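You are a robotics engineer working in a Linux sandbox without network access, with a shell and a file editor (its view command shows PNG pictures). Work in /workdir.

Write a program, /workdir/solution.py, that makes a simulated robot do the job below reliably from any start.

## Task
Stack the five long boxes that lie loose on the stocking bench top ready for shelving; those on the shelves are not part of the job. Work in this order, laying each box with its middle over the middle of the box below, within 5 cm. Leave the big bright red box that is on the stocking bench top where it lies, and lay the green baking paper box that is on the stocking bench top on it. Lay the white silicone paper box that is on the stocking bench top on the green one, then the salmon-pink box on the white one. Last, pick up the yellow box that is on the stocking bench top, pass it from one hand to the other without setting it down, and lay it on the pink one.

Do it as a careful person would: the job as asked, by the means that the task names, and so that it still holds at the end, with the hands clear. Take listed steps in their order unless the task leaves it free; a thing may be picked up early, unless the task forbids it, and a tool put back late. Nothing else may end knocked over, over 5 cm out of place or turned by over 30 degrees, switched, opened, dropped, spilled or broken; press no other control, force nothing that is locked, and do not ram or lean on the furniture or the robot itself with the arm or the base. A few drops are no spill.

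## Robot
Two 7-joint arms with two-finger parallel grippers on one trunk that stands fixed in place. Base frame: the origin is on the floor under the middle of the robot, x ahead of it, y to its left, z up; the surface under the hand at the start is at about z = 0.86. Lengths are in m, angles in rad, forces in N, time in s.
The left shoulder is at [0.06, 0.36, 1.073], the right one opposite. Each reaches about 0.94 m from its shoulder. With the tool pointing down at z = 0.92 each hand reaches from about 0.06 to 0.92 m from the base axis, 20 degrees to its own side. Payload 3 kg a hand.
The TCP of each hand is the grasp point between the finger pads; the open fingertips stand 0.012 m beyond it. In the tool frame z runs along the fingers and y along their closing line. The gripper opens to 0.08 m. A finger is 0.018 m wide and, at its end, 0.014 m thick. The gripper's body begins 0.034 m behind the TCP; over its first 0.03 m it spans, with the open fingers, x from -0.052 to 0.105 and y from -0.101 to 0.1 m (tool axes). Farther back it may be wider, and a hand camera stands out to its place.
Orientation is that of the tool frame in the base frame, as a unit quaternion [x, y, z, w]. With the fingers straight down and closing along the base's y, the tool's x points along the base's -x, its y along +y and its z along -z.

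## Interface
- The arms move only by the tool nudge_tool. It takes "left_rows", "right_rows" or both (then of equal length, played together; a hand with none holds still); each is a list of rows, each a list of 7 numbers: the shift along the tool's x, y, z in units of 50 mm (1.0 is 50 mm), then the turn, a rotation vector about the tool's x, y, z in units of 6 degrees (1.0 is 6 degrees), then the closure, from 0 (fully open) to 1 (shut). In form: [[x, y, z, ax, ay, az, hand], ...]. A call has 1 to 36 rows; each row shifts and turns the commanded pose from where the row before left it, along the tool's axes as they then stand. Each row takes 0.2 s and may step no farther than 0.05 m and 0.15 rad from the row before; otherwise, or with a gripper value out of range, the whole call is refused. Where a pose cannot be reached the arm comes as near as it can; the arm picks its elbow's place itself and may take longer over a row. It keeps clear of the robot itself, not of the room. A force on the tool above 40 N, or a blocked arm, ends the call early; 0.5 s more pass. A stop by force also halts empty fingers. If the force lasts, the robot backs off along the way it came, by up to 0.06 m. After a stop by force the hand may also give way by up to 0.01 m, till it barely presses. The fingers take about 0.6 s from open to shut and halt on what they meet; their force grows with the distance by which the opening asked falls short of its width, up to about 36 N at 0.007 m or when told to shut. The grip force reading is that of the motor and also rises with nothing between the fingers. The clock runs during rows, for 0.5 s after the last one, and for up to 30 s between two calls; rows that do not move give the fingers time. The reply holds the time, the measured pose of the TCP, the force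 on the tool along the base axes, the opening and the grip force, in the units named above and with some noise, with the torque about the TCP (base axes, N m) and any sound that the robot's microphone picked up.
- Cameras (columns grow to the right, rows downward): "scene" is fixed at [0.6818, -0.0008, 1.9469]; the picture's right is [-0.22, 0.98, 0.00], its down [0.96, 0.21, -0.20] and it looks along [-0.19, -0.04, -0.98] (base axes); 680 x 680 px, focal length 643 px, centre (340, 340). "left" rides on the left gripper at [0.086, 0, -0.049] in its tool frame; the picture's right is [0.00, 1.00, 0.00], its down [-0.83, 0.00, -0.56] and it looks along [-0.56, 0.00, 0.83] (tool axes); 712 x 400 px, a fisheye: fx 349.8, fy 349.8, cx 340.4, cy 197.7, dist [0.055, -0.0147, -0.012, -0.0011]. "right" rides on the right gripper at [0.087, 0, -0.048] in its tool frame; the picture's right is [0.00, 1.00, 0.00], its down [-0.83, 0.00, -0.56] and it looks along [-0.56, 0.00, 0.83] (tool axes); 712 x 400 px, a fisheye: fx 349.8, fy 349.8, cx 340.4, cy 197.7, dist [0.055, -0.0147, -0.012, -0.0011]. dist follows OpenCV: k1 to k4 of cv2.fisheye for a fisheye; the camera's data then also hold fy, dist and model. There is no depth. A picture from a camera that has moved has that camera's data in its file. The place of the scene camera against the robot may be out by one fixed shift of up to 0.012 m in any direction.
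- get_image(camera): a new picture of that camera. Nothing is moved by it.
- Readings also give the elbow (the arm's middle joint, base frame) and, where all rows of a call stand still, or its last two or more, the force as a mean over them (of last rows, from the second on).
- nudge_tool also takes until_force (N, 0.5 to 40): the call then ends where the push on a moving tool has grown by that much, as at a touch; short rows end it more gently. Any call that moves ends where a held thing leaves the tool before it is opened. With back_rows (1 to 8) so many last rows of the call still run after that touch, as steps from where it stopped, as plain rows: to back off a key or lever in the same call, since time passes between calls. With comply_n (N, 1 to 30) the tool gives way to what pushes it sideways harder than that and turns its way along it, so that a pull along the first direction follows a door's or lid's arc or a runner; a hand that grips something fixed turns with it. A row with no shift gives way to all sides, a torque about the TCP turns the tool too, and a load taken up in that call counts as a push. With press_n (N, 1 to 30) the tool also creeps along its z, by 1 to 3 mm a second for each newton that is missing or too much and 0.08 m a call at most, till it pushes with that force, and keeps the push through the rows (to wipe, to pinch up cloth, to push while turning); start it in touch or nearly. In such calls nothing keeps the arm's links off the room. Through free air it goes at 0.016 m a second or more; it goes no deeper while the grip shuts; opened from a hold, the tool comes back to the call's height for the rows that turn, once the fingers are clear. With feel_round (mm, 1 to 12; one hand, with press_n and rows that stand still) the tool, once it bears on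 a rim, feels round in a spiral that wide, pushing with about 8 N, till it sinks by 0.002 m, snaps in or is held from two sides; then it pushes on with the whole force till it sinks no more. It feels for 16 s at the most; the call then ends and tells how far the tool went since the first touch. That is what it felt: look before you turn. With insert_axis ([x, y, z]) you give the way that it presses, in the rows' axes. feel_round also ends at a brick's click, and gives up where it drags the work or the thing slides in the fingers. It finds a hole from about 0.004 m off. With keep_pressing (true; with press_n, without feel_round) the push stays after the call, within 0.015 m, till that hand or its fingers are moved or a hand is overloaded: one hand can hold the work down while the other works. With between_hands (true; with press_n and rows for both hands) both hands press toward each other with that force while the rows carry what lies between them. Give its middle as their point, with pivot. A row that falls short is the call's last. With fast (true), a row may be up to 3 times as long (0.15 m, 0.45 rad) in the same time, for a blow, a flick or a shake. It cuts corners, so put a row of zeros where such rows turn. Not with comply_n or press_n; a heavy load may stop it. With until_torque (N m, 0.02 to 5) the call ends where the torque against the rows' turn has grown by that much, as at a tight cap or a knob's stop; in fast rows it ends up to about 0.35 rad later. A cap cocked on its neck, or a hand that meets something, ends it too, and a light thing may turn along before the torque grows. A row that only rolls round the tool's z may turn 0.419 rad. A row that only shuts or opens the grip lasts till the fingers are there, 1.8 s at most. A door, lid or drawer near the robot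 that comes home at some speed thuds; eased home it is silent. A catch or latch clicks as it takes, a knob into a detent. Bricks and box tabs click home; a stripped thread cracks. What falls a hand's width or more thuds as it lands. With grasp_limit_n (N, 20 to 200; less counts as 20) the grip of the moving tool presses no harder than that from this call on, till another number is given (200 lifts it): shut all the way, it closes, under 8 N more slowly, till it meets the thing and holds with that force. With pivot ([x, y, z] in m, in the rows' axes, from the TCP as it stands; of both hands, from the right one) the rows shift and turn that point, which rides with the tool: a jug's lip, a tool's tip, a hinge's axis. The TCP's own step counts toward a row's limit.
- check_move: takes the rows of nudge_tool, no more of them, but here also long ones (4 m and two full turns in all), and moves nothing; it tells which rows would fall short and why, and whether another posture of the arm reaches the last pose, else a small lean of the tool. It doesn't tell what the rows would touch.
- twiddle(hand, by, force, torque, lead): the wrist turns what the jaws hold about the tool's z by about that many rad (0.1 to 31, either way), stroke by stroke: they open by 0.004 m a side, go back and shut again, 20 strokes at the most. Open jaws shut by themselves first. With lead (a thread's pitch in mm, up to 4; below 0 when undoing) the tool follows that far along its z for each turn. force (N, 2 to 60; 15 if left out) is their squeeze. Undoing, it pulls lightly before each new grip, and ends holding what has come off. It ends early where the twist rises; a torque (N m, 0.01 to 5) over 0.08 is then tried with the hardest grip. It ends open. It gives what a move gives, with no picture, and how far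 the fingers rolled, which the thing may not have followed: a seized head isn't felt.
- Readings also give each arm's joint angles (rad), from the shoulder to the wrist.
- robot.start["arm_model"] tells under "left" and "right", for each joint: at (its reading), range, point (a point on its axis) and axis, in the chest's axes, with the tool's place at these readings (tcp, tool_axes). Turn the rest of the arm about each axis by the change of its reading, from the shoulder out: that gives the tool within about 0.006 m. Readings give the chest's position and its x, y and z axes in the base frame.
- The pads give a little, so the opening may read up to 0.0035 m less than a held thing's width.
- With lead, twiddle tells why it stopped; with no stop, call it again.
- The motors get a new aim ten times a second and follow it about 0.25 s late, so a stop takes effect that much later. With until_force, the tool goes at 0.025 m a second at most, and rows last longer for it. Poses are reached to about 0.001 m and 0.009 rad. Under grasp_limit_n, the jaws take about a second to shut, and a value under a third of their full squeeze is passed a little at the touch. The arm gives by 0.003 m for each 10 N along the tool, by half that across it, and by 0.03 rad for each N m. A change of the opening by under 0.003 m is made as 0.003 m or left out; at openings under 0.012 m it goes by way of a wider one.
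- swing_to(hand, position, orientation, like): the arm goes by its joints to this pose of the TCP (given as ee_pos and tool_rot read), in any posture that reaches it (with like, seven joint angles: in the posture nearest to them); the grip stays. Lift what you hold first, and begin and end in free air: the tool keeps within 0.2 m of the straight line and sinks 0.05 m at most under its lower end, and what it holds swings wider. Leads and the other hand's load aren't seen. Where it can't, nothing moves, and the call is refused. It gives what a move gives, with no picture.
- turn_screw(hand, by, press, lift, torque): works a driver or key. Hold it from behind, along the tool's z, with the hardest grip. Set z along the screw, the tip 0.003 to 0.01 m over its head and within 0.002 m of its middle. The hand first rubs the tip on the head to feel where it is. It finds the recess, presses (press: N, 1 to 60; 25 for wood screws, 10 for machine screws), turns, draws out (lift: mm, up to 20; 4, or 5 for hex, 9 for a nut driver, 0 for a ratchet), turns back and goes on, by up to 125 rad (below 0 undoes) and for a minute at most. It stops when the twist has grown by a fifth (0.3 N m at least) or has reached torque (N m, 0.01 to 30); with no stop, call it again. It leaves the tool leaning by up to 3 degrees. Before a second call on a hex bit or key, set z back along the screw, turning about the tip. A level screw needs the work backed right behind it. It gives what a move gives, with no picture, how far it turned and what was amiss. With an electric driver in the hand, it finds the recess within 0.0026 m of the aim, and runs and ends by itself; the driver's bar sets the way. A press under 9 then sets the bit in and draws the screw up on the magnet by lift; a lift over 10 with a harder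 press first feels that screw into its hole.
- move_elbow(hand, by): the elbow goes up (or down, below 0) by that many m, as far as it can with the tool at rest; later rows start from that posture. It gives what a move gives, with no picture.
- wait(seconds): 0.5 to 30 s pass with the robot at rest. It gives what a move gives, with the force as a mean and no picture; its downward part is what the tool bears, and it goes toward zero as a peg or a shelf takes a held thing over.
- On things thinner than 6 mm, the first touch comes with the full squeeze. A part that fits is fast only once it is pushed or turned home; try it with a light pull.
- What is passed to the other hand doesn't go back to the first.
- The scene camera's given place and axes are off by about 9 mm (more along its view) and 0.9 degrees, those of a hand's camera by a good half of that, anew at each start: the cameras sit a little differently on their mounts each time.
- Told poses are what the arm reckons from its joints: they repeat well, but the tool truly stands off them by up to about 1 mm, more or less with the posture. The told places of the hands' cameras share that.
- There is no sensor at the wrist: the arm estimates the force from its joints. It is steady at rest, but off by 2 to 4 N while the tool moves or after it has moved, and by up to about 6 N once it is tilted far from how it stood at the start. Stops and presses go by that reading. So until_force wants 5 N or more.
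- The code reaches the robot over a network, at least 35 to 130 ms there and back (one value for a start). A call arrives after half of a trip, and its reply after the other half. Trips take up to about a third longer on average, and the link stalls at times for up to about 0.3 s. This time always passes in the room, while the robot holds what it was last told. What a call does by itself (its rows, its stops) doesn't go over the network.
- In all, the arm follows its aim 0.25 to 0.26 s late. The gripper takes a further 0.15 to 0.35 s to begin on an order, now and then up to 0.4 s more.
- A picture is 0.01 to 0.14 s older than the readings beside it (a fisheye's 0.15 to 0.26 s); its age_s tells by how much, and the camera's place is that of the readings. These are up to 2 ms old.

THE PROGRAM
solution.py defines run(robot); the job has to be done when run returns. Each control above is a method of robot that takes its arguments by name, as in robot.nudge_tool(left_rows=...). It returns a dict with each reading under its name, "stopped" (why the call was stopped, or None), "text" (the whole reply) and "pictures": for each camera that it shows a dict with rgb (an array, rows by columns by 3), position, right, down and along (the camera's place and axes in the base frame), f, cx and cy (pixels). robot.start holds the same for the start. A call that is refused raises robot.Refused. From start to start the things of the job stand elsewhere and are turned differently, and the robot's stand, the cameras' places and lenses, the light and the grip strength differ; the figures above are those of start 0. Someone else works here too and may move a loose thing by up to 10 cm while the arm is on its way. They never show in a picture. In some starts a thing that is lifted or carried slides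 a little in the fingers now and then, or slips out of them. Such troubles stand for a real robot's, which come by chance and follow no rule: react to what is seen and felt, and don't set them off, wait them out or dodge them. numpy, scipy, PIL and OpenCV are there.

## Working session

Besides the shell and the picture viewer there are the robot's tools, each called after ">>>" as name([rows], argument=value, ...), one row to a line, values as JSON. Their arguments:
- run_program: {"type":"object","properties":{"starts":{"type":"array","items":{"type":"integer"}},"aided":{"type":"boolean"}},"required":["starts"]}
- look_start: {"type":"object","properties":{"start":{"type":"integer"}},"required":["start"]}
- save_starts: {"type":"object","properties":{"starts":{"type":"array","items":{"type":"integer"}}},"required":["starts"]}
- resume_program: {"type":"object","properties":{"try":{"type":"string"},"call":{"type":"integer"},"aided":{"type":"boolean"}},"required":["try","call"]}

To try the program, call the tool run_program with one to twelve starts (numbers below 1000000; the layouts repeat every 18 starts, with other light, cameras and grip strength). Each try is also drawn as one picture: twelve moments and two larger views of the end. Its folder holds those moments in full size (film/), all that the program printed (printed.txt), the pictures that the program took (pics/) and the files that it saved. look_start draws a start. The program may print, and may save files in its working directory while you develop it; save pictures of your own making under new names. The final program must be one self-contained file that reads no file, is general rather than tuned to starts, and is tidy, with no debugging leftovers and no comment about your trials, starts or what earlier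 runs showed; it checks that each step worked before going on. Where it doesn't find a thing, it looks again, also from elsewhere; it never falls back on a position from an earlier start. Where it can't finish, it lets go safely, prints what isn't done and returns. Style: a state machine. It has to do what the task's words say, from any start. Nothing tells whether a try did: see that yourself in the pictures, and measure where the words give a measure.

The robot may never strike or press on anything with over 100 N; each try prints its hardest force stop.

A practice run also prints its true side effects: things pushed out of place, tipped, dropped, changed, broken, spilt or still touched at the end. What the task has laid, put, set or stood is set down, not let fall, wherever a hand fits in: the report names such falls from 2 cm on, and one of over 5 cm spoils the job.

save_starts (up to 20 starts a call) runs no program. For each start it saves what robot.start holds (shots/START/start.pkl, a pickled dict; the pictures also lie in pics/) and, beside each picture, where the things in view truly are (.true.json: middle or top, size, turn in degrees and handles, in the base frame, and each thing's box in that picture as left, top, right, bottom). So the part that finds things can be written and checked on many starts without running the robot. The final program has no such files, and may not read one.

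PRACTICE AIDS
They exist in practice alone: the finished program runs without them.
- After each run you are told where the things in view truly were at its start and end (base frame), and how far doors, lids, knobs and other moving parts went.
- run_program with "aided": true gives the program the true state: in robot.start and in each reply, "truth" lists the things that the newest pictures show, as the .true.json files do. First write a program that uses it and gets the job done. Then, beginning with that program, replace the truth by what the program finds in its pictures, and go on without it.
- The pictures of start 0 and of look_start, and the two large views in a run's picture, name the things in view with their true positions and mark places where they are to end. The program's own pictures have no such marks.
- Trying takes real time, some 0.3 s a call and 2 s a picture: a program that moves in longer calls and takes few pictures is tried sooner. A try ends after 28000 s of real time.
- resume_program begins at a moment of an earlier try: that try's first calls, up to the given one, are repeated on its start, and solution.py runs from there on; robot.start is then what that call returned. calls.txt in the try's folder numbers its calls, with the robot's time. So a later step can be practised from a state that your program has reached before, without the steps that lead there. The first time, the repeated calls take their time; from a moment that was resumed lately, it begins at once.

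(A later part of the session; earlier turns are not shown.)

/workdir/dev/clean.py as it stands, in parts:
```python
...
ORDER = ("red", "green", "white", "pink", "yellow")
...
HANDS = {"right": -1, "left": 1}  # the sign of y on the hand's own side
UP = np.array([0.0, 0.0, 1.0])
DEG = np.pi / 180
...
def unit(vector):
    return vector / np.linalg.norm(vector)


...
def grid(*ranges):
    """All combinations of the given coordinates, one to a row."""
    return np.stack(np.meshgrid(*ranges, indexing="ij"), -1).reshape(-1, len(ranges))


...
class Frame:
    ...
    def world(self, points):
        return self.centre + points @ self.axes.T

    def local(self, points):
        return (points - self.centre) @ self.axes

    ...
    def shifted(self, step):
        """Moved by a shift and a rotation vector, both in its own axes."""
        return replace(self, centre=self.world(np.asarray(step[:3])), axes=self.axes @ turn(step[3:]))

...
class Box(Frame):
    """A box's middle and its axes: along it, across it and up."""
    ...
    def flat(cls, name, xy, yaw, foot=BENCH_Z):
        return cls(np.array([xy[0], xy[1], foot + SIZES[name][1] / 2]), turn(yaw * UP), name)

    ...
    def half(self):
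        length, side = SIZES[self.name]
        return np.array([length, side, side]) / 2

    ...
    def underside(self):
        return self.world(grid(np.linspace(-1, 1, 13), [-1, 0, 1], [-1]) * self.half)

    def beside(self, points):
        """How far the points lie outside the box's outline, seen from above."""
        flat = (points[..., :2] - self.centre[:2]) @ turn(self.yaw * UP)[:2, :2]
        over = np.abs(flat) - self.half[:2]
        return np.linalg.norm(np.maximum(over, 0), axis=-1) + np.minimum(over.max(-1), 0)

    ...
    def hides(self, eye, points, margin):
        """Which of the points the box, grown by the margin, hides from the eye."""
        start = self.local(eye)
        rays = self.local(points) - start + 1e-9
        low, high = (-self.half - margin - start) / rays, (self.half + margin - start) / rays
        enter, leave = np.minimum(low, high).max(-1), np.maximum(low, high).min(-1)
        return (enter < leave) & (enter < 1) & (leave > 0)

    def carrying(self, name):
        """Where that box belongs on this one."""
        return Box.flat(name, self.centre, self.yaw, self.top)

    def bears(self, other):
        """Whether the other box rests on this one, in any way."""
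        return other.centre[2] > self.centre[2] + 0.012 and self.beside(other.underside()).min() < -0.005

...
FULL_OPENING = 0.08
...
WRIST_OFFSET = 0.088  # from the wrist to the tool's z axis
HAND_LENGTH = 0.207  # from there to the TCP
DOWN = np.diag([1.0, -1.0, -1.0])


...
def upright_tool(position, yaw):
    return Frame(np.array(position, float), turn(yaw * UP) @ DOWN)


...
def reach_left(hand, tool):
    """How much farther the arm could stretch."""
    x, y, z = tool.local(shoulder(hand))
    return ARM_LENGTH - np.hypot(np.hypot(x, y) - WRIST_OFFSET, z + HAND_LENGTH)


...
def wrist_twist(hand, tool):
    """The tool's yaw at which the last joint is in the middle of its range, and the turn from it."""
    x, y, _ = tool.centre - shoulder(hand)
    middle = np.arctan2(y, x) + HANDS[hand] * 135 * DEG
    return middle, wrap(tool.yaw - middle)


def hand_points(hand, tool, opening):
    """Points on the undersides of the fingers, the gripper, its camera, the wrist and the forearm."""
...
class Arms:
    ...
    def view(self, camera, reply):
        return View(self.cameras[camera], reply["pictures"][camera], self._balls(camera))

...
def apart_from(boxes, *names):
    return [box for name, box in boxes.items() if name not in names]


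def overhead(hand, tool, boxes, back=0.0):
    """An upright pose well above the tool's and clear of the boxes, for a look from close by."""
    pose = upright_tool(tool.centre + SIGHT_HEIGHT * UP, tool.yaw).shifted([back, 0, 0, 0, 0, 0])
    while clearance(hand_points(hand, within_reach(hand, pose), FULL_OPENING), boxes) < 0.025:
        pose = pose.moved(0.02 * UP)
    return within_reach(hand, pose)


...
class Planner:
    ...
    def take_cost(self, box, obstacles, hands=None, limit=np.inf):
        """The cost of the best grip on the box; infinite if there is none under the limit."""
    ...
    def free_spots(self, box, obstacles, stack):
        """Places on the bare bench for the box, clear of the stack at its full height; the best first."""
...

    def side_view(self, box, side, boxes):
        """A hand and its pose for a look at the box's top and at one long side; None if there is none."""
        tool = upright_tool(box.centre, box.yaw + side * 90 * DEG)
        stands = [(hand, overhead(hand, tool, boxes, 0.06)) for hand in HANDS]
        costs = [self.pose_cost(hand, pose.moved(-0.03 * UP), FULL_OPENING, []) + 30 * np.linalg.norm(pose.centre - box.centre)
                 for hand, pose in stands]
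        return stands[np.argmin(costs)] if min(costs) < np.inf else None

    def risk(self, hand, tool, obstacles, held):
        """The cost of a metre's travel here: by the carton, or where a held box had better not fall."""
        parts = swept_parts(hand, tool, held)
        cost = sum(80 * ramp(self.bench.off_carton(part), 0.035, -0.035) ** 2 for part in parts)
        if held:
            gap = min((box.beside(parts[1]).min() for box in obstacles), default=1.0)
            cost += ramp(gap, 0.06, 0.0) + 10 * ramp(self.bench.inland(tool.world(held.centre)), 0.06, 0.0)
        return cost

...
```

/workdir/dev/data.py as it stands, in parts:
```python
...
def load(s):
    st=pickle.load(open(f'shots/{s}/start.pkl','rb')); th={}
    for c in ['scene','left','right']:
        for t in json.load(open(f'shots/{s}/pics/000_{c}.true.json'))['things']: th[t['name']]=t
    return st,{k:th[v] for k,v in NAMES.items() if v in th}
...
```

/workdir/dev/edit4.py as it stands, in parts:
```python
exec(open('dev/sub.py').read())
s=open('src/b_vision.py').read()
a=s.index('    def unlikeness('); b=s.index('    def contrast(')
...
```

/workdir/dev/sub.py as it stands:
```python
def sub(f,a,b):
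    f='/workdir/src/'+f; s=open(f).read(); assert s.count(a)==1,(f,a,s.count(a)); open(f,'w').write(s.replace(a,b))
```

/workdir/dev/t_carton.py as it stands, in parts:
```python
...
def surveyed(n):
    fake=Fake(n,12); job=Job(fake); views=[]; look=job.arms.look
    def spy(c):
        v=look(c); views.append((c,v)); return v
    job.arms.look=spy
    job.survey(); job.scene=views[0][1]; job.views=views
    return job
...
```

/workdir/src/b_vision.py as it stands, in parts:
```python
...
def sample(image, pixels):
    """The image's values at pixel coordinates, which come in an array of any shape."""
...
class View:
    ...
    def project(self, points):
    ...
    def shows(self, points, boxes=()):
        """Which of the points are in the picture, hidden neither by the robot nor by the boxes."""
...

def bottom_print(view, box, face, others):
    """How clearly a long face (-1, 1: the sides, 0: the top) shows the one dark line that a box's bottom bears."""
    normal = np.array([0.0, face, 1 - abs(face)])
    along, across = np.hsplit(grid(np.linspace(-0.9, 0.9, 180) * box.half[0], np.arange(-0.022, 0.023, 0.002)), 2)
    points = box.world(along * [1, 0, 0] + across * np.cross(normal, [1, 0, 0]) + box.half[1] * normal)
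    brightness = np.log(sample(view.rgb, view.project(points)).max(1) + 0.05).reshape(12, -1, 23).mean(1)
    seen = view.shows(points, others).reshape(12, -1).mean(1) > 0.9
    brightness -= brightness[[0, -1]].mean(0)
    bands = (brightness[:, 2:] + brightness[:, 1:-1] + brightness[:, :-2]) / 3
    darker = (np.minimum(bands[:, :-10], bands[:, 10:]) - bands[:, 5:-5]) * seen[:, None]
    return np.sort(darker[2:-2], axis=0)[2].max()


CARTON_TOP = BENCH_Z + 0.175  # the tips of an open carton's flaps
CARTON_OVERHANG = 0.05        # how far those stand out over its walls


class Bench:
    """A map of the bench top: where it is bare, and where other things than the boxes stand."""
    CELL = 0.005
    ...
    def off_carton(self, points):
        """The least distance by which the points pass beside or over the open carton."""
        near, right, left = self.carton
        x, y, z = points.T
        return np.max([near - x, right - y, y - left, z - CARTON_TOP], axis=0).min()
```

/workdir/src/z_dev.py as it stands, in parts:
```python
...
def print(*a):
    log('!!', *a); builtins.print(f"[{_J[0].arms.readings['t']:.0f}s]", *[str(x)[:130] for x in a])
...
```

```bash
cd /workdir; cat src/z_dev.py dev/x_roll.py dev/insp.py dev/t_insp2.py dev/t_insp3.py dev/replay.py dev/sum.py dev/t_x.py
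```

```text
# ---- development wrapper
import builtins, pickle, time as _time, traceback
_LOG = open('log.txt', 'w')
_N = {'red':'zip bag box','green':'baking paper box','white':'silicone paper box','pink':'kitchen foil box','yellow':'cling film box'}
def log(*a): builtins.print(*a, file=_LOG, flush=True)
_J = []
_INJECT = 0
_MEDDLE = 0
def print(*a):
    log('!!', *a); builtins.print(f"[{_J[0].arms.readings['t']:.0f}s]", *[str(x)[:130] for x in a])
class _Spy:
    def __init__(s, robot):
        s._r = robot; s.start = robot.start; s.Refused = robot.Refused; s.calls = []; s.truth = {}; s.note('start', {}, robot.start)
        s.rng = np.random.default_rng(int(np.asarray(robot.start['pictures']['scene']['rgb']).sum())); s.budget = _INJECT; s.state = ''
    def note(s, k, kw, r):
        s.calls.append((k, kw, {a: b for a, b in r.items() if a != 'pictures'}))
        for t in r.get('truth') or []:
            for n, m in _N.items():
                if t['name'] == m:
                    o = s.truth.get(n); j = _J[0] if _J else None
                    if o and np.linalg.norm(np.subtract(o['centre'], t['centre'])) > 0.004 and j and n in j.boxes and np.linalg.norm(j.boxes[n].centre - t['centre']) > 0.008:
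                        log(f"   MOVED {n} call {len(s.calls)-1} t {r.get('t')} {o['centre']} {o['yaw']} -> {t['centre']} {t['yaw']} tilt {t['tilt']} L {r.get('left_ee_pos')} R {r.get('right_ee_pos')}")
                    s.truth[n] = t
        if r.get('stopped'):
            h = 'left' if 'left_rows' in kw else 'right'
            log(f"   stop call {len(s.calls)-1} {r['stopped'][:90]} at {r[h+'_ee_pos']} F {r[h+'_contact_force']}")
    def __getattr__(s, k):
        def f(**kw):
            j = _J[0] if _J else None; key = j and j.held and j.hand + '_rows'; hit = False
            if k == 'nudge_tool' and s.budget and key in kw and 'until_force' not in kw and len(kw[key]) >= 7 and kw[key][0][6] == 1:
                rows = kw[key]; side = sum(np.hypot(r[0], r[1]) for r in rows) * 0.05
                if side > 0.1 and s.rng.random() < {'lay': 0.6, 'aim': 0.1}.get(s.state, 0) * {'yellow': 1.6, 'pink': 0.5}.get(j.held.name, 0.2):
                    n = int(s.rng.integers(1, len(rows) - 4)); s.budget -= 1; hit = True
                    kw = {**kw, key: rows[:n] + [[*r[:6], 0.0] for r in rows[n:n + 3]]}
            r = getattr(s._r, k)(**kw)
            if hit: r['stopped'] = f'injected in row {n} of {len(rows)}'
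            if k == 'get_image' and j: r['state'] = dict(at=s.state, hand=j.hand, held=j.held and (j.held.centre, j.held.axes, j.held.name), boxes={n: (b.centre, b.axes) for n, b in j.boxes.items()}, cams={n: (c.error.copy(), c.bench) for n, c in j.arms.cameras.items()})
            s.note(k, kw, r)
            if hit: log('   FELL', j.held.name, {a: b for a, b in (s.truth.get(j.held.name) or {}).items() if a in ('centre', 'yaw', 'tilt')})
            return r
        return f
def _err(spy, b):
    t = spy.truth.get(b.name)
    s = f"{b.name[0]}({b.centre[0]:.3f},{b.centre[1]:.3f},{b.centre[2]:.3f},{b.yaw/DEG:.0f},{b.slope/DEG:.1f})"
    if t:
        e = (b.centre - t['centre']) @ b.axes * 1000
        s += f"e[{e[0]:.0f},{e[1]:.0f},{e[2]:.0f},{wrap(b.yaw/DEG-t['yaw'],180):.1f},t{t['tilt']}]"
    return s
def _meddle(job, spy):
    import copy
    rng = spy.rng; twin = Job.__new__(Job)
    twin.__dict__.update({k: v for k, v in job.__dict__.items() if not callable(v)})
    twin.boxes = dict(job.boxes); twin.untouched = set(); twin.planner = copy.copy(job.planner); twin.planner.taker = None; twin.planner.failed = []
    stack = stack_of(job.boxes); loose = [n for n, b in job.boxes.items() if b not in stack]
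    u = rng.random()
    name = 'red' if len(stack) == 1 and u < 0.5 else job.errand.name if u < 0.8 else str(rng.choice(loose))
    box = job.boxes[name]; obstacles = apart_from(job.boxes, name); errand = None
    for _ in range(400):
        a, d = rng.uniform(0, 6.283), rng.uniform(0.02, 0.10)
        goal = Box.flat(name, box.centre[:2] + d * np.array([np.cos(a), np.sin(a)]), box.yaw + rng.uniform(-20, 20) * DEG * (rng.random() < 0.6))
        if twin.planner.bench.room(goal.underside()).min() > 0.005 and min(o.beside(goal.underside()).min() for o in obstacles) > 0.025:
            errand = twin.planner.carry(box, goal, obstacles, HANDS)
            if errand and abs(wrap(errand.goal.yaw - box.yaw)) < 1 and errand.cost < 4: break
            errand = None
    if not errand: return False
    keep = dict(job.arms.aims); width = {h: FULL_OPENING * (1 - job.arms.closure[h]) for h in HANDS}
    twin.errand, twin.hand = errand, errand.hand
    try:
        if twin.sight() is State.GRASP and twin.grasp() is State.LAY: twin.lay()
    except Setback as e:
        log('   meddling fell short', e); twin.recover(); twin.survey()
    twin.park(*HANDS)
    for h in HANDS:
        twin.arms.set_opening(h, width[h]); twin.travel(h, keep[h])
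    b = twin.boxes.get(name, goal)
    log(f'   MOVED by meddling before {spy.state}: {name} by {np.round(b.centre - box.centre, 3)[:2]} {wrap(b.yaw - box.yaw, np.pi) / DEG:.0f} deg, call {len(spy.calls) - 1}')
    return True
def run(robot):
    meddles = [_MEDDLE]
    spy = _Spy(robot); job = Job(spy); _J.append(job)
    def wrap_state(n):
        f = getattr(job, n)
        def g(*a):
            spy.state = n
            if meddles[0] and n in ('sight', 'grasp') and not job.survey_due and spy.rng.random() < 0.35: meddles[0] -= _meddle(job, spy)
            c = _time.process_time(); r = f(*a); e = job.errand
            s = f"{n:9s} t{job.arms.readings['t']:.0f} call{len(spy.calls)-1} cpu{_time.process_time()-c:.1f} "
            if n == 'survey': s += ' '.join(_err(spy, b) for b in job.boxes.values()) + ' cam ' + str({k: np.round(c.error*[1e3,1e3,1e3,57,57,57],1).tolist() for k, c in job.arms.cameras.items()})
            elif n == 'plan' and r is State.SIGHT and isinstance(e.grip, Press): s += f"{e.name} {e.hand} pull c{e.cost:.1f} press{e.grip.way},{e.grip.offset},{e.grip.tilt/DEG:.0f} by {np.round(e.goal.centre-job.boxes[e.name].centre,2)}"
            elif n == 'plan' and r is State.SIGHT: s += f"{e.name} {e.hand} {'stack' if e.stacking else 'roll' if e.rolling else 'aside'} c{e.cost:.1f} grip{np.round([e.grip.way,e.grip.offset,e.grip.depth,e.grip.opening,e.grip.tilt/DEG,e.grip.lean/DEG],3).tolist()} goal {np.round(e.goal.centre,3)} {e.goal.yaw/DEG:.0f} meet {e.meeting and np.round(e.meeting.centre,2)}"
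            elif job.held: s += 'held ' + _err(spy, job.held_box()) + f" F{job.arms.readings[job.hand+'_grasp_force']} q{job.arms.readings[job.hand+'_joint angles']}"
            elif e and e.name in job.boxes: s += _err(spy, job.boxes[e.name])
            log(s); return r
        setattr(job, n, g)
    for n in 'survey plan inspect sight pull grasp pass_over aim lay roll verify recover'.split(): wrap_state(n)
    try: job.run()
    except Exception: log(traceback.format_exc()); raise
    finally: pickle.dump(spy.calls, open('calls.pkl', 'wb'))

# experiment: roll each box through its four faces
def _true(job, n, like=None):
    t = job.arms.robot.truth[n]; yaw = t['yaw'] * DEG
    if like is not None: yaw = like.yaw + wrap(yaw - like.yaw, np.pi)
    if t['tilt'] % 90 and like is not None: return like
    return Box(np.array(t['centre']), turn(yaw * UP), n)
def _xplan(job):
    spy = job.arms.robot
    if job.survey_due: return State.SURVEY
    todo = job.__dict__.setdefault('todo', [n for n in _XNAMES for _ in range(4)])
    if job.__dict__.pop('did', None):
        todo.pop(0); job.park(*HANDS); job.arms.look('scene'); n = job.errand.name
        log('   FELL face', n, {a: b for a, b in (spy.truth.get(n) or {}).items() if a in ('centre', 'yaw', 'tilt')}, np.round(job.boxes[n].local(_true(job, n).centre) * 1000))
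        job.boxes[n] = _true(job, n, job.boxes[n])
    while todo:
        box = job.boxes.get(todo[0]) or _true(job, todo[0]); job.boxes[box.name] = box
        job.errand = job.planner.turn_over(box, job.boxes)
        if not job.errand: box = job.boxes[box.name] = box.reversed(); job.errand = job.planner.turn_over(box, job.boxes)
        if not job.errand and job.__dict__.get('freed') != box.name: job.errand = job.planner.free_up(box, job.boxes); job.freed = box.name
        if job.errand:
            job.hand = job.errand.hand
            return State.SIGHT
        log('!! no roll for', todo[0]); todo.pop(0)
    return State.DONE
_roll = Job.roll
def _xroll(job):
    r = _roll(job); job.did = True; return r
_close = Job.find_close_up
def _xclose(job, view, box):
    f = _close(job, view, box); t = _true(job, box.name, box)
    if not f or (job.arms.robot.state == 'sight' and not f.box.near(t, 0.006, 2 * DEG)): log('   FELL close-up miss', box.name, job.arms.robot.truth[box.name]['tilt'], f and np.round(t.local(f.box.centre) * 1000)); f = f if f and job.arms.robot.truth[box.name]['tilt'] % 90 else Fit(t, [], 99, 99, 1.0)
    return f
Job.plan = _xplan; Job.roll = _xroll; Job.find_close_up = _xclose
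_XNAMES = ('white', 'pink', 'yellow', 'green')
import sys; sys.path.insert(0,'/workdir/dev')
from replay import *
RUNS=['41:1','41:2','41:3','41:4','42:310','42:312','42:314','42:316','42:319']
def rolls(n):
    """Per roll: name, true tilt, true box, the calls of its inspect pictures, of the next scene and sight pictures."""
    calls=load_calls(n); out=[]; name=None; cur=None
    for i,(k,kw,r) in enumerate(calls):
        st=r.get('state')
        if not st or 'file' not in r: continue
        if st['held']: name=st['held'][2]; cur=None
        if st['at']=='inspect':
            if cur is None: cur=dict(run=n,name=name,inspect=[],scene=None,sight=None,calls=calls); out.append(cur)
            cur['inspect'].append(i)
        elif cur and st['at']=='plan' and cur['scene'] is None:
            cur['scene']=i; b,t=tbox(calls,i,name); p=Box(*st['boxes'][name],name)
            cur['guess']=p; cur['tilt']=180 if t%90 else t
            cur['true']=p.shifted([0,-0.003,0,0,0,0]) if t%90 else Box.flat(name,b.centre,p.yaw+wrap(b.yaw-p.yaw,np.pi))
        elif cur and st['at']=='sight' and cur['sight'] is None and np.linalg.norm(calls[i-1][2].get(kw['camera']+'_ee_pos',[0,0,0])[:2]-cur['true'].centre[:2])<0.06: cur['sight']=i
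    return [c for c in out if c['scene']]
def strip(view,box,up,cell=0.001,pad=0.008):
    """The face with that outward direction (own axes), unrolled."""
    up=np.array(up,float); across=np.cross(up,[1,0,0]); xs=np.arange(-box.half[0]-pad,box.half[0]+pad,cell)
    g=grid(xs,np.arange(-box.half[1]-pad,box.half[1]+pad,cell))
    P=box.world(g[:,:1]*[1,0,0]+g[:,1:]*across+up*box.half[1])
    im=sample(np.float32(view.lens['rgb']),view.project(P)); im[~view.shows(P)]*=0.35
    return np.uint8(im.reshape(len(xs),-1,3).transpose(1,0,2)[::-1,:,::-1])
if __name__=='__main__':
    rows=[]
    for n in sys.argv[2:]:
      for c in rolls(n):
        if c['name']!=sys.argv[1]: continue
        b=c['true']; ims=[strip(job_at(c['calls'],c['scene'])[1],b,UP)]
        for i in c['inspect']:
            v=job_at(c['calls'],i)[1]; s=np.sign(b.local(v.frame()[0])[1])
            if len(ims)==1: ims.append(strip(v,b,UP))
            ims.append(strip(v,b,[0,s,0]))
        ims+=[np.zeros_like(ims[0])]*(4-len(ims))
        f=np.hstack([cv2.resize(x,(340,66)) for x in ims]); cv2.putText(f,f"{c['scene']} {c['tilt']}",(2,12),0,.4,(255,0,0),1); rows.append(f)
    cv2.imwrite('/workdir/dev/a.png',np.vstack(rows))
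import sys; sys.path.insert(0,'dev')
from insp import *
D=[]
for n in RUNS:
    for c in rolls(n):
        name=c['name']; g=c['guess']; row=[]
        for i in c['inspect']:
            job,v=job_at(c['calls'],i); f=job.find_close_up(v,g); g=f.box if f else g; side=np.sign(g.local(v.frame()[0])[1]); o=job.in_the_way(name)
            row.append((n,i,name,c['tilt'],bool(f),g.centre,g.axes,side,[(b.centre,b.axes,b.name) for b in o]))
        D.append(row)
pickle.dump(D,open('dev/insp.pkl','wb'))
print('not fitted',[r[:4] for row in D for r in row if not r[4]])
import sys; sys.path.insert(0,'dev')
from insp import *
from collections import defaultdict
C={n:load_calls(n) for n in RUNS}; R=defaultdict(list)
for row in pickle.load(open('dev/insp.pkl','rb')):
    S=[]
    for n,i,name,tilt,ok,c,a,side,o in row:
        v=job_at(C[n],i)[1]; g=Box(c,a,name); o=[Box(*b) for b in o]
        R['top',tilt].append(bottom_print(v,g,0,o)); S.append(bottom_print(v,g,side,o))
    if tilt!=90: R['side',tilt]+=S
    elif len(S)==2: R['side','LOT'].append(max(S)); R['side','lid'].append(min(S))
for k,v in R.items(): v=np.round(np.sort(v),2); print(k,len(v),v[:4],v[-5:])
"""Replay a try's calls into the current code, up to a call; keeps the job and all views."""
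import sys,glob,json,pickle; sys.path.insert(0,'/workdir/dev')
from mont import mont
from data import NAMES
exec(open('/workdir/dev/clean.py').read())
class Halt(BaseException): pass
def folder(n): return glob.glob(f'/workdir/runs/{int(n):03d}_*' if isinstance(n,int) else f'/workdir/runs/{int(n.split(":")[0]):03d}_start{n.split(":")[1]}')[0]
def pic(f):
    p=json.load(open(f[:-4]+'.json')); p={k:(np.array(v) if k in('position','right','down','along') else v) for k,v in p.items()}
    p['rgb']=cv2.imread(f)[...,::-1].copy(); p['file']=f; return p
def load_calls(n):
    d=folder(n); calls=pickle.load(open(d+'/calls.pkl','rb'))
    files=sorted((f for f in glob.glob(d+'/pics/*.png')),key=lambda f:int(f.split('/')[-1].split('_')[0]))
    first=[f for f in files if '/000_' in f]; rest=[f for f in files if '/000_' not in f]
    calls[0][2]['pictures']={f.split('_')[-1][:-4]:pic(f) for f in first}
    for k,kw,r in calls:
        if k=='get_image' and rest: f=rest.pop(0); assert kw['camera'] in f; r['file']=f
    return calls
class Fake:
    class Refused(Exception): pass
    def __init__(s,n,upto): s.calls=load_calls(n); s.start=s.calls[0][2]; s.i=0; s.upto=upto; s.truth={}; s.note(s.start)
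    def note(s,r):
        for t in r.get('truth') or []:
            for n,m in NAMES.items():
                if t['name']==m: s.truth[n]=t
    def __getattr__(s,k):
        def f(**kw):
            s.i+=1
            if s.i>s.upto or s.i>=len(s.calls): raise Halt('limit')
            kk,kkw,r=s.calls[s.i]
            if kk!=k or set(kw)!=set(kkw) or kw.get('camera')!=kkw.get('camera'): raise Halt(f'mismatch at {s.i}: {k} {kk}')
            if 'file' in r: r['pictures']={kw['camera']:pic(r['file'])}
            s.note(r); return r
        return f
def replay(n,upto):
    fake=Fake(n,upto); job=Job(fake); job.views={}; look=job.arms.look
    def spy(c):
        v=look(c); job.views[fake.i]=v; return v
    job.arms.look=spy; job.fake=fake
    try: job.run()
    except Halt as h: print('halt:',h)
    return job
def tbox(calls,i,n):
    for k,kw,r in calls[i::-1]:
        for t in r.get('truth') or []:
            if t['name']==NAMES[n]: return Box(np.array(t['centre']),turn(t['yaw']*DEG*UP),n),t['tilt']
def job_at(calls,i,like=None):
    """The job as it stood when call i (a picture) was made, and that view."""
    job=Job(type('R',(),{'start':calls[0][2]})); r=calls[i][2]
    job.arms.readings=next(c[2] for c in calls[i::-1] if 't' in c[2]); st=r.get('state')
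    if st:
        job.boxes={n:Box(c,a,n) for n,(c,a) in st['boxes'].items()}; job.hand=st['hand']; job.held=st['held'] and Box(*st['held'])
        for n,(e,b) in st['cams'].items(): job.arms.cameras[n].error=e; job.arms.cameras[n].bench=b
    elif like: job.arms.cameras=like.arms.cameras
    cam=calls[i][1]['camera']
    return job,job.arms.view(cam,{'pictures':{cam:pic(r['file'])}})
def draw(view,fits=(),boxes=(),mask=False):
    im=np.ascontiguousarray(view.lens['rgb'][...,::-1]).copy()
    if mask:
        P=grid(np.arange(0,1.3,.01),np.arange(-1,1,.01),[0.9]); s=view.shows(P)
        for u in view.project(P[~s]): cv2.circle(im,tuple(np.int32(np.clip(u,-9,9999)).tolist()),1,(255,0,0),-1)
    for b in boxes:
        for u in edge_points(view,b,())[1]: cv2.circle(im,tuple(np.int32((u-.5)*16).tolist()),20,(255,255,0),-1,shift=4)
    for f in fits:
        for o in f.outlines:
            if o.view is view:
                for u in view.project(f.box.world(o.sought)): cv2.circle(im,tuple(np.int32((u-.5)*16).tolist()),16,(0,255,255),-1,shift=4)
                for u,m in zip(o.pixels,o.misfit(f.box)): cv2.circle(im,tuple(np.int32((u-.5)*16).tolist()),20,(255,0,255) if abs(m)<2.2 else (0,0,0),-1,shift=4)
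    return im
def sb(b): return f"{b.name}({b.centre[0]:.3f},{b.centre[1]:.3f},{b.centre[2]:.3f},{b.yaw/DEG:.1f},{b.slope/DEG:.1f})"
def sf(f): return f and f"{sb(f.box)} sides{f.sides} ends{f.ends} sup{f.support:.2f}"
if __name__=='__main__':
    calls=load_calls(sys.argv[1]); fs=[calls[int(i)][2]['file'] for i in sys.argv[2:]]; mont(fs,'/workdir/dev/a.png',2 if len(fs)>1 else 1,1.0)
import sys,glob,re
for d in sorted(glob.glob(f'/workdir/runs/{int(sys.argv[1]):03d}_*'),key=lambda d:int(d.split('start')[1])):
    if len(sys.argv)>2 and d.split('start')[1] not in sys.argv[2:]: continue
    L=open(d+'/log.txt').read().split('\n'); out=[]; worst={}; prev=''; n=0
    for l in L:
        k=l.split(' ')[0]
        for m in re.finditer(r'e\[(-?\d+),(-?\d+),(-?\d+),(-?[\d.]+),t(\d+)',l):
            v=[abs(float(x)) for x in m.groups()]; w=worst.setdefault(k,[0]*5); worst[k]=[max(a,b) for a,b in zip(w,v)]
        if k=='plan' and 'grip' in l:
            p=l.split(); g=re.search(r'grip\[(.*?)\]',l).group(1).replace(' ','').split(',')
            out.append(f"{p[4][0]}{p[5][0].upper()}{'>' if p[6]=='aside' else ''}"+('' if g[1:]==['0.0','0.023','0.08','0.0','0.0'] else '['+','.join(x.replace('0.0','.0') if len(x)>3 else x[:-2] for x in g[1:])+']'))
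        if k=='plan' and ' pull ' in l: p=l.split(); out.append(f"{p[4][0]}{p[5][0].upper()}~"+l.split(' pull ')[1].replace(' ','_'))
        if k=='sight' and prev=='grasp': out.append('(relook)')
        if (k=='!!' and 'are stacked' not in l and 'get there: injected' not in l and 'get there: stopped in' not in l) or 'MOVED' in l or 'FELL' in l or ('stop call' in l and 'as was asked' not in l) or 'Error' in l:
            n+=1
            if n<30 and "left the tool" not in l and "injected" not in l: out.append('\n      '+l.strip()[:170]+'\n     ')
        if k: prev=k
    print(d.split('/')[-1],' '.join(out))
    print('      err',' '.join(f"{k}:{'/'.join(f'{x:g}' for x in v[:4])}" for k,v in worst.items() if k in('survey','sight','grasp','pass_over','aim','verify')))
import sys; sys.path.insert(0,'dev')
from insp import *
C={n:load_calls(n) for n in RUNS}; ims=[]
for row in pickle.load(open('dev/insp.pkl','rb')):
    S=[]
    for n,i,name,tilt,ok,c,a,side,o in row:
        v=job_at(C[n],i)[1]; g=Box(c,a,name); o=[Box(*b) for b in o]; S.append((bottom_print(v,g,side,o),n,i,v,g,side))
        if tilt==0 and bottom_print(v,g,0,o)>0.05: print('top',n,i,name); ims.append(cv2.resize(strip(v,g,UP),(680,130)))
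    if tilt==90 and len(S)==2 and max(s[0] for s in S)<0.1:
        for s,n,i,v,g,side in S: print('side',n,i,name,s); ims.append(cv2.resize(strip(v,g,[0,side,0]),(680,130)))
cv2.imwrite('dev/a.png',np.vstack(ims))
```

```bash
cd /workdir; sed -n 115,215p src/d_plan.py
```

```text
def overhead(hand, tool, boxes, back=0.0):
    """An upright pose well above the tool's and clear of the boxes, for a look from close by."""
    pose = upright_tool(tool.centre + SIGHT_HEIGHT * UP, tool.yaw).shifted([back, 0, 0, 0, 0, 0])
    while clearance(hand_points(hand, within_reach(hand, pose), FULL_OPENING), boxes) < 0.025:
        pose = pose.moved(0.02 * UP)
    return within_reach(hand, pose)


def roll_stroke(tool, box):
    """The way of the loosened fingers, as they push a box that stands on its edge over and leave it."""
    return [tool.moved(ahead * box.axes[:, 1] + rise * UP) for ahead, rise in ((0.024, 0.007), (0.05, 0.03))]


def swept_parts(hand, tool, held):
    """Points of the hand, and of the box in it if there is one.

    The long end of a box that is held off its middle may droop, unless the hand's camera is
    tilted down onto the short end.
    """
    parts = [hand_points(hand, tool, FULL_OPENING)]
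    if held:
        points = held.underside()
        may_tip = abs(held.centre[0]) > 0.025 and abs(held.axes[2, 0]) < 0.2
        droop = 0.12 * may_tip * np.maximum(0.0, points[:, :1] * np.sign(held.centre[0]))
        parts.append(tool.world(points) - droop * UP)
    return parts


class Planner:
    """Chooses the next errand, and the ways that the hands go."""

    def __init__(self, bench):
        self.bench = bench
        self.failed = []   # poses of the tool that did not work out
        self.taker = None  # the hand to which the last box has been passed

    def hands_for(self, box):
        """A box that has been passed stays with its taker."""
        return [self.taker] if self.taker and box.name == ORDER[-1] else list(HANDS)

    def pose_cost(self, hand, tool, opening, obstacles, gap_needed=0.005):
        spare = min(reach_left(hand, tool), reach_left(hand, tool.moved(0.03 * UP)))
        if spare < 0.008 or abs(wrist_twist(hand, tool)[1]) > 140 * DEG:
            return np.inf
        points = hand_points(hand, tool, opening)
        gap = min(clearance(points, obstacles), self.bench.off_carton(points) + 0.003) - gap_needed
        if gap < 0:
            return np.inf
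        low = points[points[:, 2] < CLUTTER_TOP]
        return (2 * ramp(gap, 0.012, 0) + ramp(spare, 0.035, 0.008) + 0.15 * self.bench.cluttered(low).sum()
                + 0.3 * abs(wrap(tool.yaw - HANDS[hand] * 90 * DEG))
                + 2 * sum(tool.near(failed, 0.012, 4 * DEG) for failed in self.failed))

    def take_cost(self, box, obstacles, hands=None, limit=np.inf):
        """The cost of the best grip on the box; infinite if there is none under the limit."""
        best = limit
        for grip, hand in product(grips(box.name), hands or self.hands_for(box)):
            if grip.cost >= best:
                break
            best = min(best, grip.cost + self.pose_cost(hand, grip.tool(box), grip.opening, obstacles))
        return best if best < limit and not any(box.bears(other) for other in obstacles) else np.inf

    def best_end(self, hand, grip, start, goal, obstacles):
        """Which way round the hand lays the box at the goal, and at what cost."""
        yaw = pose_numbers(hand, grip.tool(start))[3]
        options = []
        for end in (goal, goal.reversed()):
            tool = grip.shut().tool(end)
            swing = abs(pose_numbers(hand, tool)[3] - yaw)
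            options.append((self.pose_cost(hand, tool, grip.opening, obstacles) + 0.4 * swing, end))
        return min(options, key=lambda option: option[0])

    def carry(self, box, goal, obstacles, hands):
        """The best errand that takes the box to the goal in one hand, or None."""
        best, best_cost = None, np.inf
        for hand in hands:
            if min(reach_left(hand, upright_tool(end.centre, 0)) for end in (box, goal)) < -0.08:
                continue
            for grip in grips(box.name):
                if grip.cost >= best_cost:
                    break
                cost = grip.cost + self.pose_cost(hand, grip.tool(box), grip.opening, obstacles)
                if cost < best_cost:
                    end_cost, end = self.best_end(hand, grip, box, goal, obstacles)
                    if cost + end_cost < best_cost:
                        best_cost = cost + end_cost
                        best = Errand(box.name, hand, grip, end, best_cost)
        return best

    def meeting_place(self, box, goal, obstacles):
        """A place low over the bare bench where both hands can hold the box, lying along y."""
        grip = Grip(1, GIVER_OFFSET, PASS_DEPTH, FULL_OPENING, PASS_TILT)
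        options = []
        for xy in grid(np.arange(0.38, 0.68, 0.03), np.arange(-0.2, 0.36, 0.04)):
            place = Box.flat(box.name, xy, 90 * DEG, PASS_FOOT)
            cost = (np.linalg.norm(xy - box.centre[:2]) + np.linalg.norm(xy - goal.centre[:2]) + abs(xy[1])
                    + 2 * ramp(self.bench.inland(place.centre), 0.12, 0.02)
                    + ramp(self.bench.room(place.underside()).min(), 0.03, 0)
                    + 2 * ramp(min(other.beside(place.underside()).min() for other in obstacles), 0.10, 0))
```

```bash
cd /workdir; python3 dev/insp.py white 42:319 42:310 41:1 && cp dev/a.png dev/m0.png; python3 dev/insp.py pink 41:2 42:312 42:314 && cp dev/a.png dev/m1.png; cat dev/t_front.py
```

```text
import sys; sys.path.insert(0,'dev')
from insp import *
for n,sc in (('42:314',77),('42:319',77),('42:312',71),('42:316',29),('42:319',None),('42:316','y')):
    cs=rolls(n); c=next(c for c in cs if c['scene']==sc or (not isinstance(sc,int) and c['name']=='yellow'))
    b=c['true']; name=c['name']
    for i in [c['scene']]+c['inspect']:
        job,v=job_at(c['calls'],i); o=job.in_the_way(name)
        P=b.world(grid(np.linspace(-.97,.97,100),np.linspace(-.9,.9,15),[1])*b.half); P=P[v.shows(P,o)]
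        (m,s),=search(v,b,0.13,45*DEG,o); f=fit(m,[v],LYING,o)
        print(n,name,i,'score %.2f'%s,np.round(b.local(m.centre)[:2]*1000),np.round(b.local(f.box.centre)[:2]*1000),'%.2f'%f.support)
```

View /workdir/dev/m0.png

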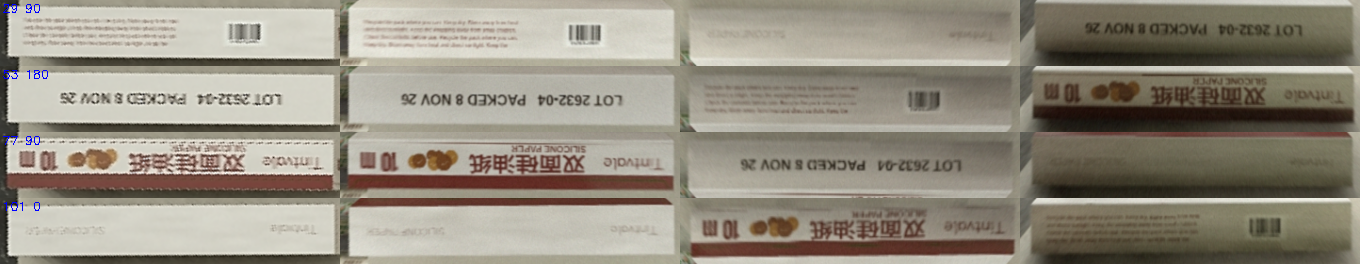

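View /workdir/dev/m1.png

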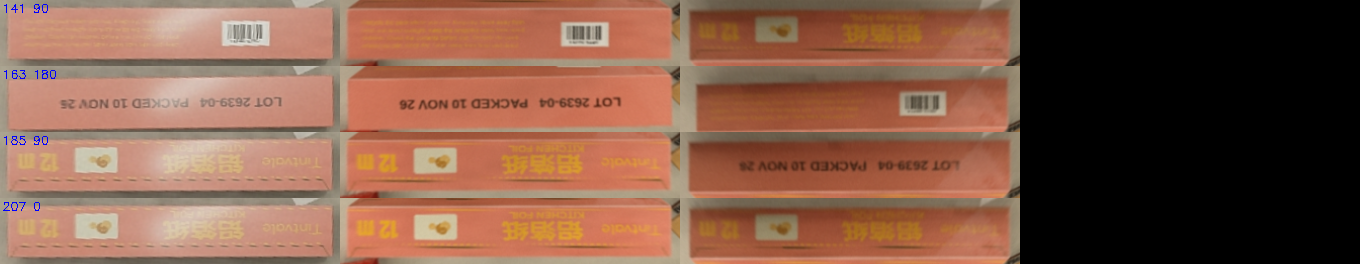

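```bash
cd /workdir; cat dev/t_over.py dev/sub.py; sed -n 1,40p dev/t_carton.py; python3 - <<'E'
import pickle
D=pickle.load(open('dev/insp.pkl','rb'))
from collections import Counter
print(Counter((row[0][0],len(row)) for row in D))
E
ls runs | sed 's/_start.*//' | uniq -c | tail -15
```

```text
import sys,time; sys.path.insert(0,'dev')
from t_carton import *
from collections import Counter
tot=Counter()
runs=['37:%d'%n for n in (308,310,312,313,314,315,316,317,318,319,320,321)]+['34:%d'%n for n in (304,305,306,307,309,311)]
for n in runs[int(sys.argv[1])::2]:
    try: job=surveyed(n)
    except Halt as h: print(n,'halt'); continue
    P=job.planner; out=[]; boxes=dict(job.boxes); slow=0
    for k,name in enumerate(ORDER[1:],1):
        goal=boxes[ORDER[k-1]].carrying(name); ob=apart_from(boxes,name); s=''
        places=[boxes[name]]+[Box.flat(name,goal.shifted([0,d,0,0,0,0]).centre,goal.yaw) for d in (-0.13,0.13)]
        for p in places:
            if min(o.beside(p.underside()).min() for o in ob)<0.005 or P.take_cost(p,ob)==np.inf: s+=' --'; continue
            s+=' '
            for b in (p,p.reversed()):
                t=time.time(); e=P.turn_over(b,{**boxes,name:b}); slow=max(slow,time.time()-t); s+='y' if e else 'N'; tot[name,bool(e)]+=1
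        out.append(name[0]+':'+s); boxes[name]=goal
    print(n,' | '.join(out),'%.1fs'%slow,flush=True)
print(sorted(tot.items()))
def sub(f,a,b):
    f='/workdir/src/'+f; s=open(f).read(); assert s.count(a)==1,(f,a,s.count(a)); open(f,'w').write(s.replace(a,b))
import sys; sys.path.insert(0,'dev')
from replay import *
import io,contextlib
def surveyed(n):
    fake=Fake(n,12); job=Job(fake); views=[]; look=job.arms.look
    def spy(c):
        v=look(c); views.append((c,v)); return v
    job.arms.look=spy
    job.survey(); job.scene=views[0][1]; job.views=views
    return job
if __name__=='__main__':
  for n in sys.argv[1:]:
    try: job=surveyed(n)
    except Halt as h: print(n,'halt',h); continue
    p=job.boxes['pink']; b=job.planner.bench
    near,r,l=b.carton
    ob=apart_from(job.boxes,'pink')
    print(n,'layout',int(n.split(':')[1])%18,'pink',np.round(p.centre[:2],3),'near-px %.3f right %.3f left %.3f'%(near-p.centre[0],r-p.centre[1],l-p.centre[1]),'cost now %.1f alone %.1f'%(job.planner.take_cost(p,ob),job.planner.take_cost(p,[])),flush=True)
Counter({('42:319', 2): 16, ('42:314', 2): 12, ('42:316', 2): 12, ('41:3', 2): 8, ('42:310', 2): 8, ('42:312', 1): 6, ('42:312', 2): 6, ('41:1', 2): 4, ('41:2', 2): 4, ('41:4', 2): 4, ('42:310', 1): 4, ('42:314', 1): 4})
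     12 028
      6 029
     12 030
     12 031
     12 032
      8 033
     12 034
     12 037
     12 038
      1 039
      1 040
      4 041
      5 042
      1 043
      1 044
```

```bash
cd /workdir; cat > dev/t_side.py <<'E'
import sys,time; sys.path.insert(0,'dev')
from t_carton import *
from collections import Counter
tot=Counter()
runs=['37:%d'%n for n in (308,310,312,313,314,315,316,317,318,319,320,321)]+['34:%d'%n for n in (304,305,306,307,309,311)]
EYE=np.array([0.086,0,-0.049])
for n in runs[int(sys.argv[1])::2]:
    try: job=surveyed(n)
    except Halt as h: print(n,'halt'); continue
    P=job.planner; out=[]; boxes=dict(job.boxes); slow=0
    for k,name in enumerate(ORDER[1:],1):
        goal=boxes[ORDER[k-1]].carrying(name); ob=apart_from(boxes,name); s=''
        places=[boxes[name]]+[Box.flat(name,goal.shifted([0,d,0,0,0,0]).centre,goal.yaw) for d in (-0.13,0.13)]
        places+=[next(P.free_spots(places[1],ob,boxes['red']))]
        for j,p in enumerate(places):
            if min(o.beside(p.underside()).min() for o in ob)<0.005 or P.take_cost(p,ob)==np.inf: s+=' --'; continue
            s+=' '
            for side in (1,-1):
                t=time.time(); e=P.side_view(p,side,{**boxes,name:p} if len(sys.argv)>2 else [*ob,p]); slow=max(slow,time.time()-t); c='N'
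                if e:
                    eye=e[1].world(EYE); face=p.world(grid(np.linspace(-.6,.6,7),[side],[0])*p.half)
                    c='h' if np.any([o.hides(eye,face,0.004) for o in ob],0).mean()>0.2 else 'g' if side*unit(p.local(eye))[1]<0.3 else 'y'
                s+=c; tot['first slip slip spot'.split()[j],c]+=1
        out.append(name[0]+':'+s); boxes[name]=goal
    print(n,' | '.join(out),'%.1fs'%slow,flush=True)
print(sorted(tot.items()))
E
cat src/[a-e]_*.py > dev/clean.py; export OMP_NUM_THREADS=1 OPENBLAS_NUM_THREADS=1; python3 dev/t_side.py 0 > dev/c1.txt & python3 dev/t_side.py 1 > dev/c2.txt; wait; cat dev/c1.txt dev/c2.txt
```

```text
37:308 g: yy yy -- yy | w: Ny yy yy yy | p: yy hy yh yy | y: yy hy -- yy 0.0s
37:312 g: yy yy -- yy | w: yN yy yy yy | p: Ny hy yh yy | y: yy hy -- yy 0.0s
37:314 g: yy -- yy yy | w: Ny yN yy yN | p: yy hN yh yN | y: yy -- yh -- 0.0s
37:316 g: yy yy -- yy | w: yN yy yy yN | p: yy hy yh yN | y: yN hy -- -- 0.0s
37:318 g: yy yy -- yy | w: yy yy yy yy | p: yy hy yh yy | y: yy hy -- yy 0.0s
37:320 g: yy -- yy yy | w: Ny -- yy yN | p: Ny -- yh yN | y: yy -- yh -- 0.0s
34:304 g: yy yy -- yy | w: yy yy yy yy | p: yy hy yh yy | y: yy hy -- yy 0.0s
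34:306 g: yy -- yy yy | w: -- yN yy yN | p: yy hN yh yN | y: yy -- yh -- 0.0s
34:309 g: yy yy -- yy | w: -- yy -- yy | p: yy hy -- yy | y: yy hy -- yy 0.0s
[(('first', 'N'), 8), (('first', 'y'), 60), (('slip', 'N'), 4), (('slip', 'h'), 25), (('slip', 'y'), 71), (('spot', 'N'), 8), (('spot', 'y'), 56)]
37:310 g: yy Ny -- yN | w: Ny Ny Ny yN | p: yy Ny Nh yN | y: yy Ny -- yN 0.0s
37:313 g: yy yy -- yy | w: -- yy yy yy | p: yy hy yh yy | y: yy hy -- yy 0.0s
37:315 g: yy -- yy yN | w: yy yy yy yy | p: Ny hy yh yy | y: yy -- yh -- 0.0s
37:317 g: yy yy -- yy | w: yy yy yy yy | p: yy hy yh yy | y: yy hy -- yy 0.0s
37:319 g: Ny yy -- yy | w: yN yy Ny yy | p: yy hy Nh yy | y: yy hy -- yy 0.0s
37:321 g: yy Ny -- yy | w: -- Ny Ny yy | p: yy Ny Nh yy | y: yy Ny -- yy 0.0s
34:305 g: yy yy -- yN | w: yy yy yy yN | p: yy hy yh yN | y: yy hy -- yN 0.0s
34:307 g: yy yy -- yy | w: yy yy yy yy | p: yy hy yh yy | y: yy hy -- yh 0.0s
34:311 g: Ny yy -- yy | w: yy yy yy yy | p: yy hy yh yy | y: yy hy -- yh 0.0s
[(('first', 'N'), 5), (('first', 'y'), 63), (('slip', 'N'), 14), (('slip', 'h'), 23), (('slip', 'y'), 71), (('spot', 'N'), 9), (('spot', 'h'), 2), (('spot', 'y'), 59)]
```

```bash
cd /workdir; cat > dev/edit5.py <<'E'
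exec(open('dev/sub.py').read())
import re
def between(f,a,b,new):
    p='/workdir/src/'+f; s=open(p).read(); i=s.index(a); j=s.index(b,i); open(p,'w').write(s[:i]+new+s[j:])
between('b_vision.py','def bottom_print','CARTON_TOP =','''def bottom_print(view, box, face, others):
    """How clearly a long face (-1, 1: the sides, 0: the top) shows the one dark line that a box's bottom bears.

    The face is cut into twelve lengths. The line runs through the middle ones, but not through the ends.
    """
    normal = np.array([0.0, face, 1 - abs(face)])
    along, across = np.hsplit(grid(np.linspace(-0.9, 0.9, 180) * box.half[0], np.arange(-0.022, 0.023, 0.002)), 2)
    points = box.world(along * [1, 0, 0] + across * np.cross(normal, [1, 0, 0]) + box.half[1] * normal)
    brightness = np.log(sample(view.rgb, view.project(points)).max(1) + 0.05).reshape(12, -1, 23).mean(1)
    seen = view.shows(points, others).reshape(12, -1).mean(1) > 0.9
    ends = [end for end in (0, -1) if seen[end]]
    if ends:
        brightness -= brightness[ends].mean(0)
    bands = (brightness[:, 2:] + brightness[:, 1:-1] + brightness[:, :-2]) / 3
    darker = (np.minimum(bands[:, :-10], bands[:, 10:]) - bands[:, 5:-5]) * seen[:, None]
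    return np.sort(darker[2:-2], axis=0)[2].max()


''')
sub('c_body.py',"HAND_LENGTH = 0.207  # from there to the TCP\n","HAND_LENGTH = 0.207  # from there to the TCP\nHAND_CAMERA = np.array([0.086, 0.0, -0.049])\n")
between('d_plan.py','    def side_view(','    def risk(','''    def side_view(self, box, side, obstacles):
        """A hand and its pose for a clear look at the box's top and at one long side; None if there is none."""
        face = box.world(grid([-0.6, 0, 0.6], [side], [-0.5]) * box.half)
        stands = []
        for hand, swing, rise in product(HANDS, (0, -30 * DEG, 30 * DEG), (0, 0.04)):
            tool = upright_tool(box.centre + rise * UP, box.yaw + side * 90 * DEG + swing)
            pose = overhead(hand, tool, [box, *obstacles], 0.06)
            eye = pose.world(HAND_CAMERA)
            along, aside, up = box.local(eye)
            if (abs(along) < 0.09 and 0.4 < side * aside / up < 1 and abs(wrist_twist(hand, pose)[1]) < 140 * DEG
                    and self.bench.off_carton(hand_points(hand, pose, FULL_OPENING)) > 0.015
                    and not any(other.hides(eye, face, 0.004).any() for other in obstacles)):
                stands.append((abs(swing) + 5 * up - reach_left(hand, pose), hand, pose))
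        return min(stands, key=lambda stand: stand[0])[1:] if stands else None

''')
E
python3 dev/edit5.py; cat src/[a-e]_*.py > dev/clean.py; sed -i 's/{\*\*boxes,name:p} if len(sys.argv)>2 else \[\*ob,p\]/ob/' dev/t_side.py; export OMP_NUM_THREADS=1 OPENBLAS_NUM_THREADS=1; python3 dev/t_side.py 0 > dev/c1.txt & python3 dev/t_side.py 1 > dev/c2.txt; wait; cat dev/c1.txt dev/c2.txt
```

```text
37:308 g: yy yy -- yy | w: yy yy yy yy | p: yy yy yy yy | y: yy yy -- yy 0.0s
37:312 g: yy yy -- yy | w: yy yy yy yy | p: yy yy yy yy | y: yy yy -- yy 0.0s
37:314 g: yy -- yy yy | w: Ny yy yy yy | p: yy yy yy yy | y: yy -- yy -- 0.0s
37:316 g: yy yy -- yy | w: yy yy yy yy | p: yy yy yy yy | y: yy yy -- -- 0.0s
37:318 g: yy yy -- yy | w: yy yy yy yy | p: yy yy yy yy | y: yy yy -- yy 0.0s
37:320 g: yy -- yy yy | w: Ny -- yy yN | p: yy -- yy yN | y: yy -- yy -- 0.0s
34:304 g: yy yy -- yy | w: yy yy yy yy | p: yy yy yy yy | y: yy yy -- yy 0.0s
34:306 g: yy -- yy yy | w: -- yy yy yy | p: yy yy yy yy | y: yy -- yy -- 0.0s
34:309 g: yy yy -- yy | w: -- yy -- yy | p: yy yy -- yy | y: yy yy -- yy 0.0s
[(('first', 'N'), 2), (('first', 'y'), 66), (('slip', 'y'), 100), (('spot', 'N'), 2), (('spot', 'y'), 62)]
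37:310 g: yy yy -- yy | w: yy yy yy yy | p: yy yy yy yy | y: yy yy -- yy 0.0s
37:313 g: yy yy -- yy | w: -- yy yy yy | p: yy yy yy yy | y: yy yy -- yy 0.0s
37:315 g: yy -- yy yy | w: yy yy yy yy | p: yy yy yy yy | y: yy -- yy -- 0.0s
37:317 g: yy yy -- yy | w: yy yy yy yy | p: yy yy yy yy | y: yy yy -- yy 0.0s
37:319 g: yy yy -- yy | w: yy yy yy yy | p: yy yy yy yy | y: yy yy -- yy 0.0s
37:321 g: yy yy -- yy | w: -- yy yy yy | p: yy yy yy yy | y: yy yy -- yy 0.0s
34:305 g: yy yy -- yy | w: yy yy yy yy | p: yy yy yy yy | y: yy yy -- yy 0.0s
34:307 g: yy yy -- yy | w: yy yy yy yy | p: yy yy yy yy | y: yy yy -- yy 0.0s
34:311 g: yy yy -- yy | w: yy yy yy yy | p: yy yy yy yy | y: yy yy -- yy 0.0s
[(('first', 'y'), 68), (('slip', 'y'), 108), (('spot', 'y'), 70)]
```

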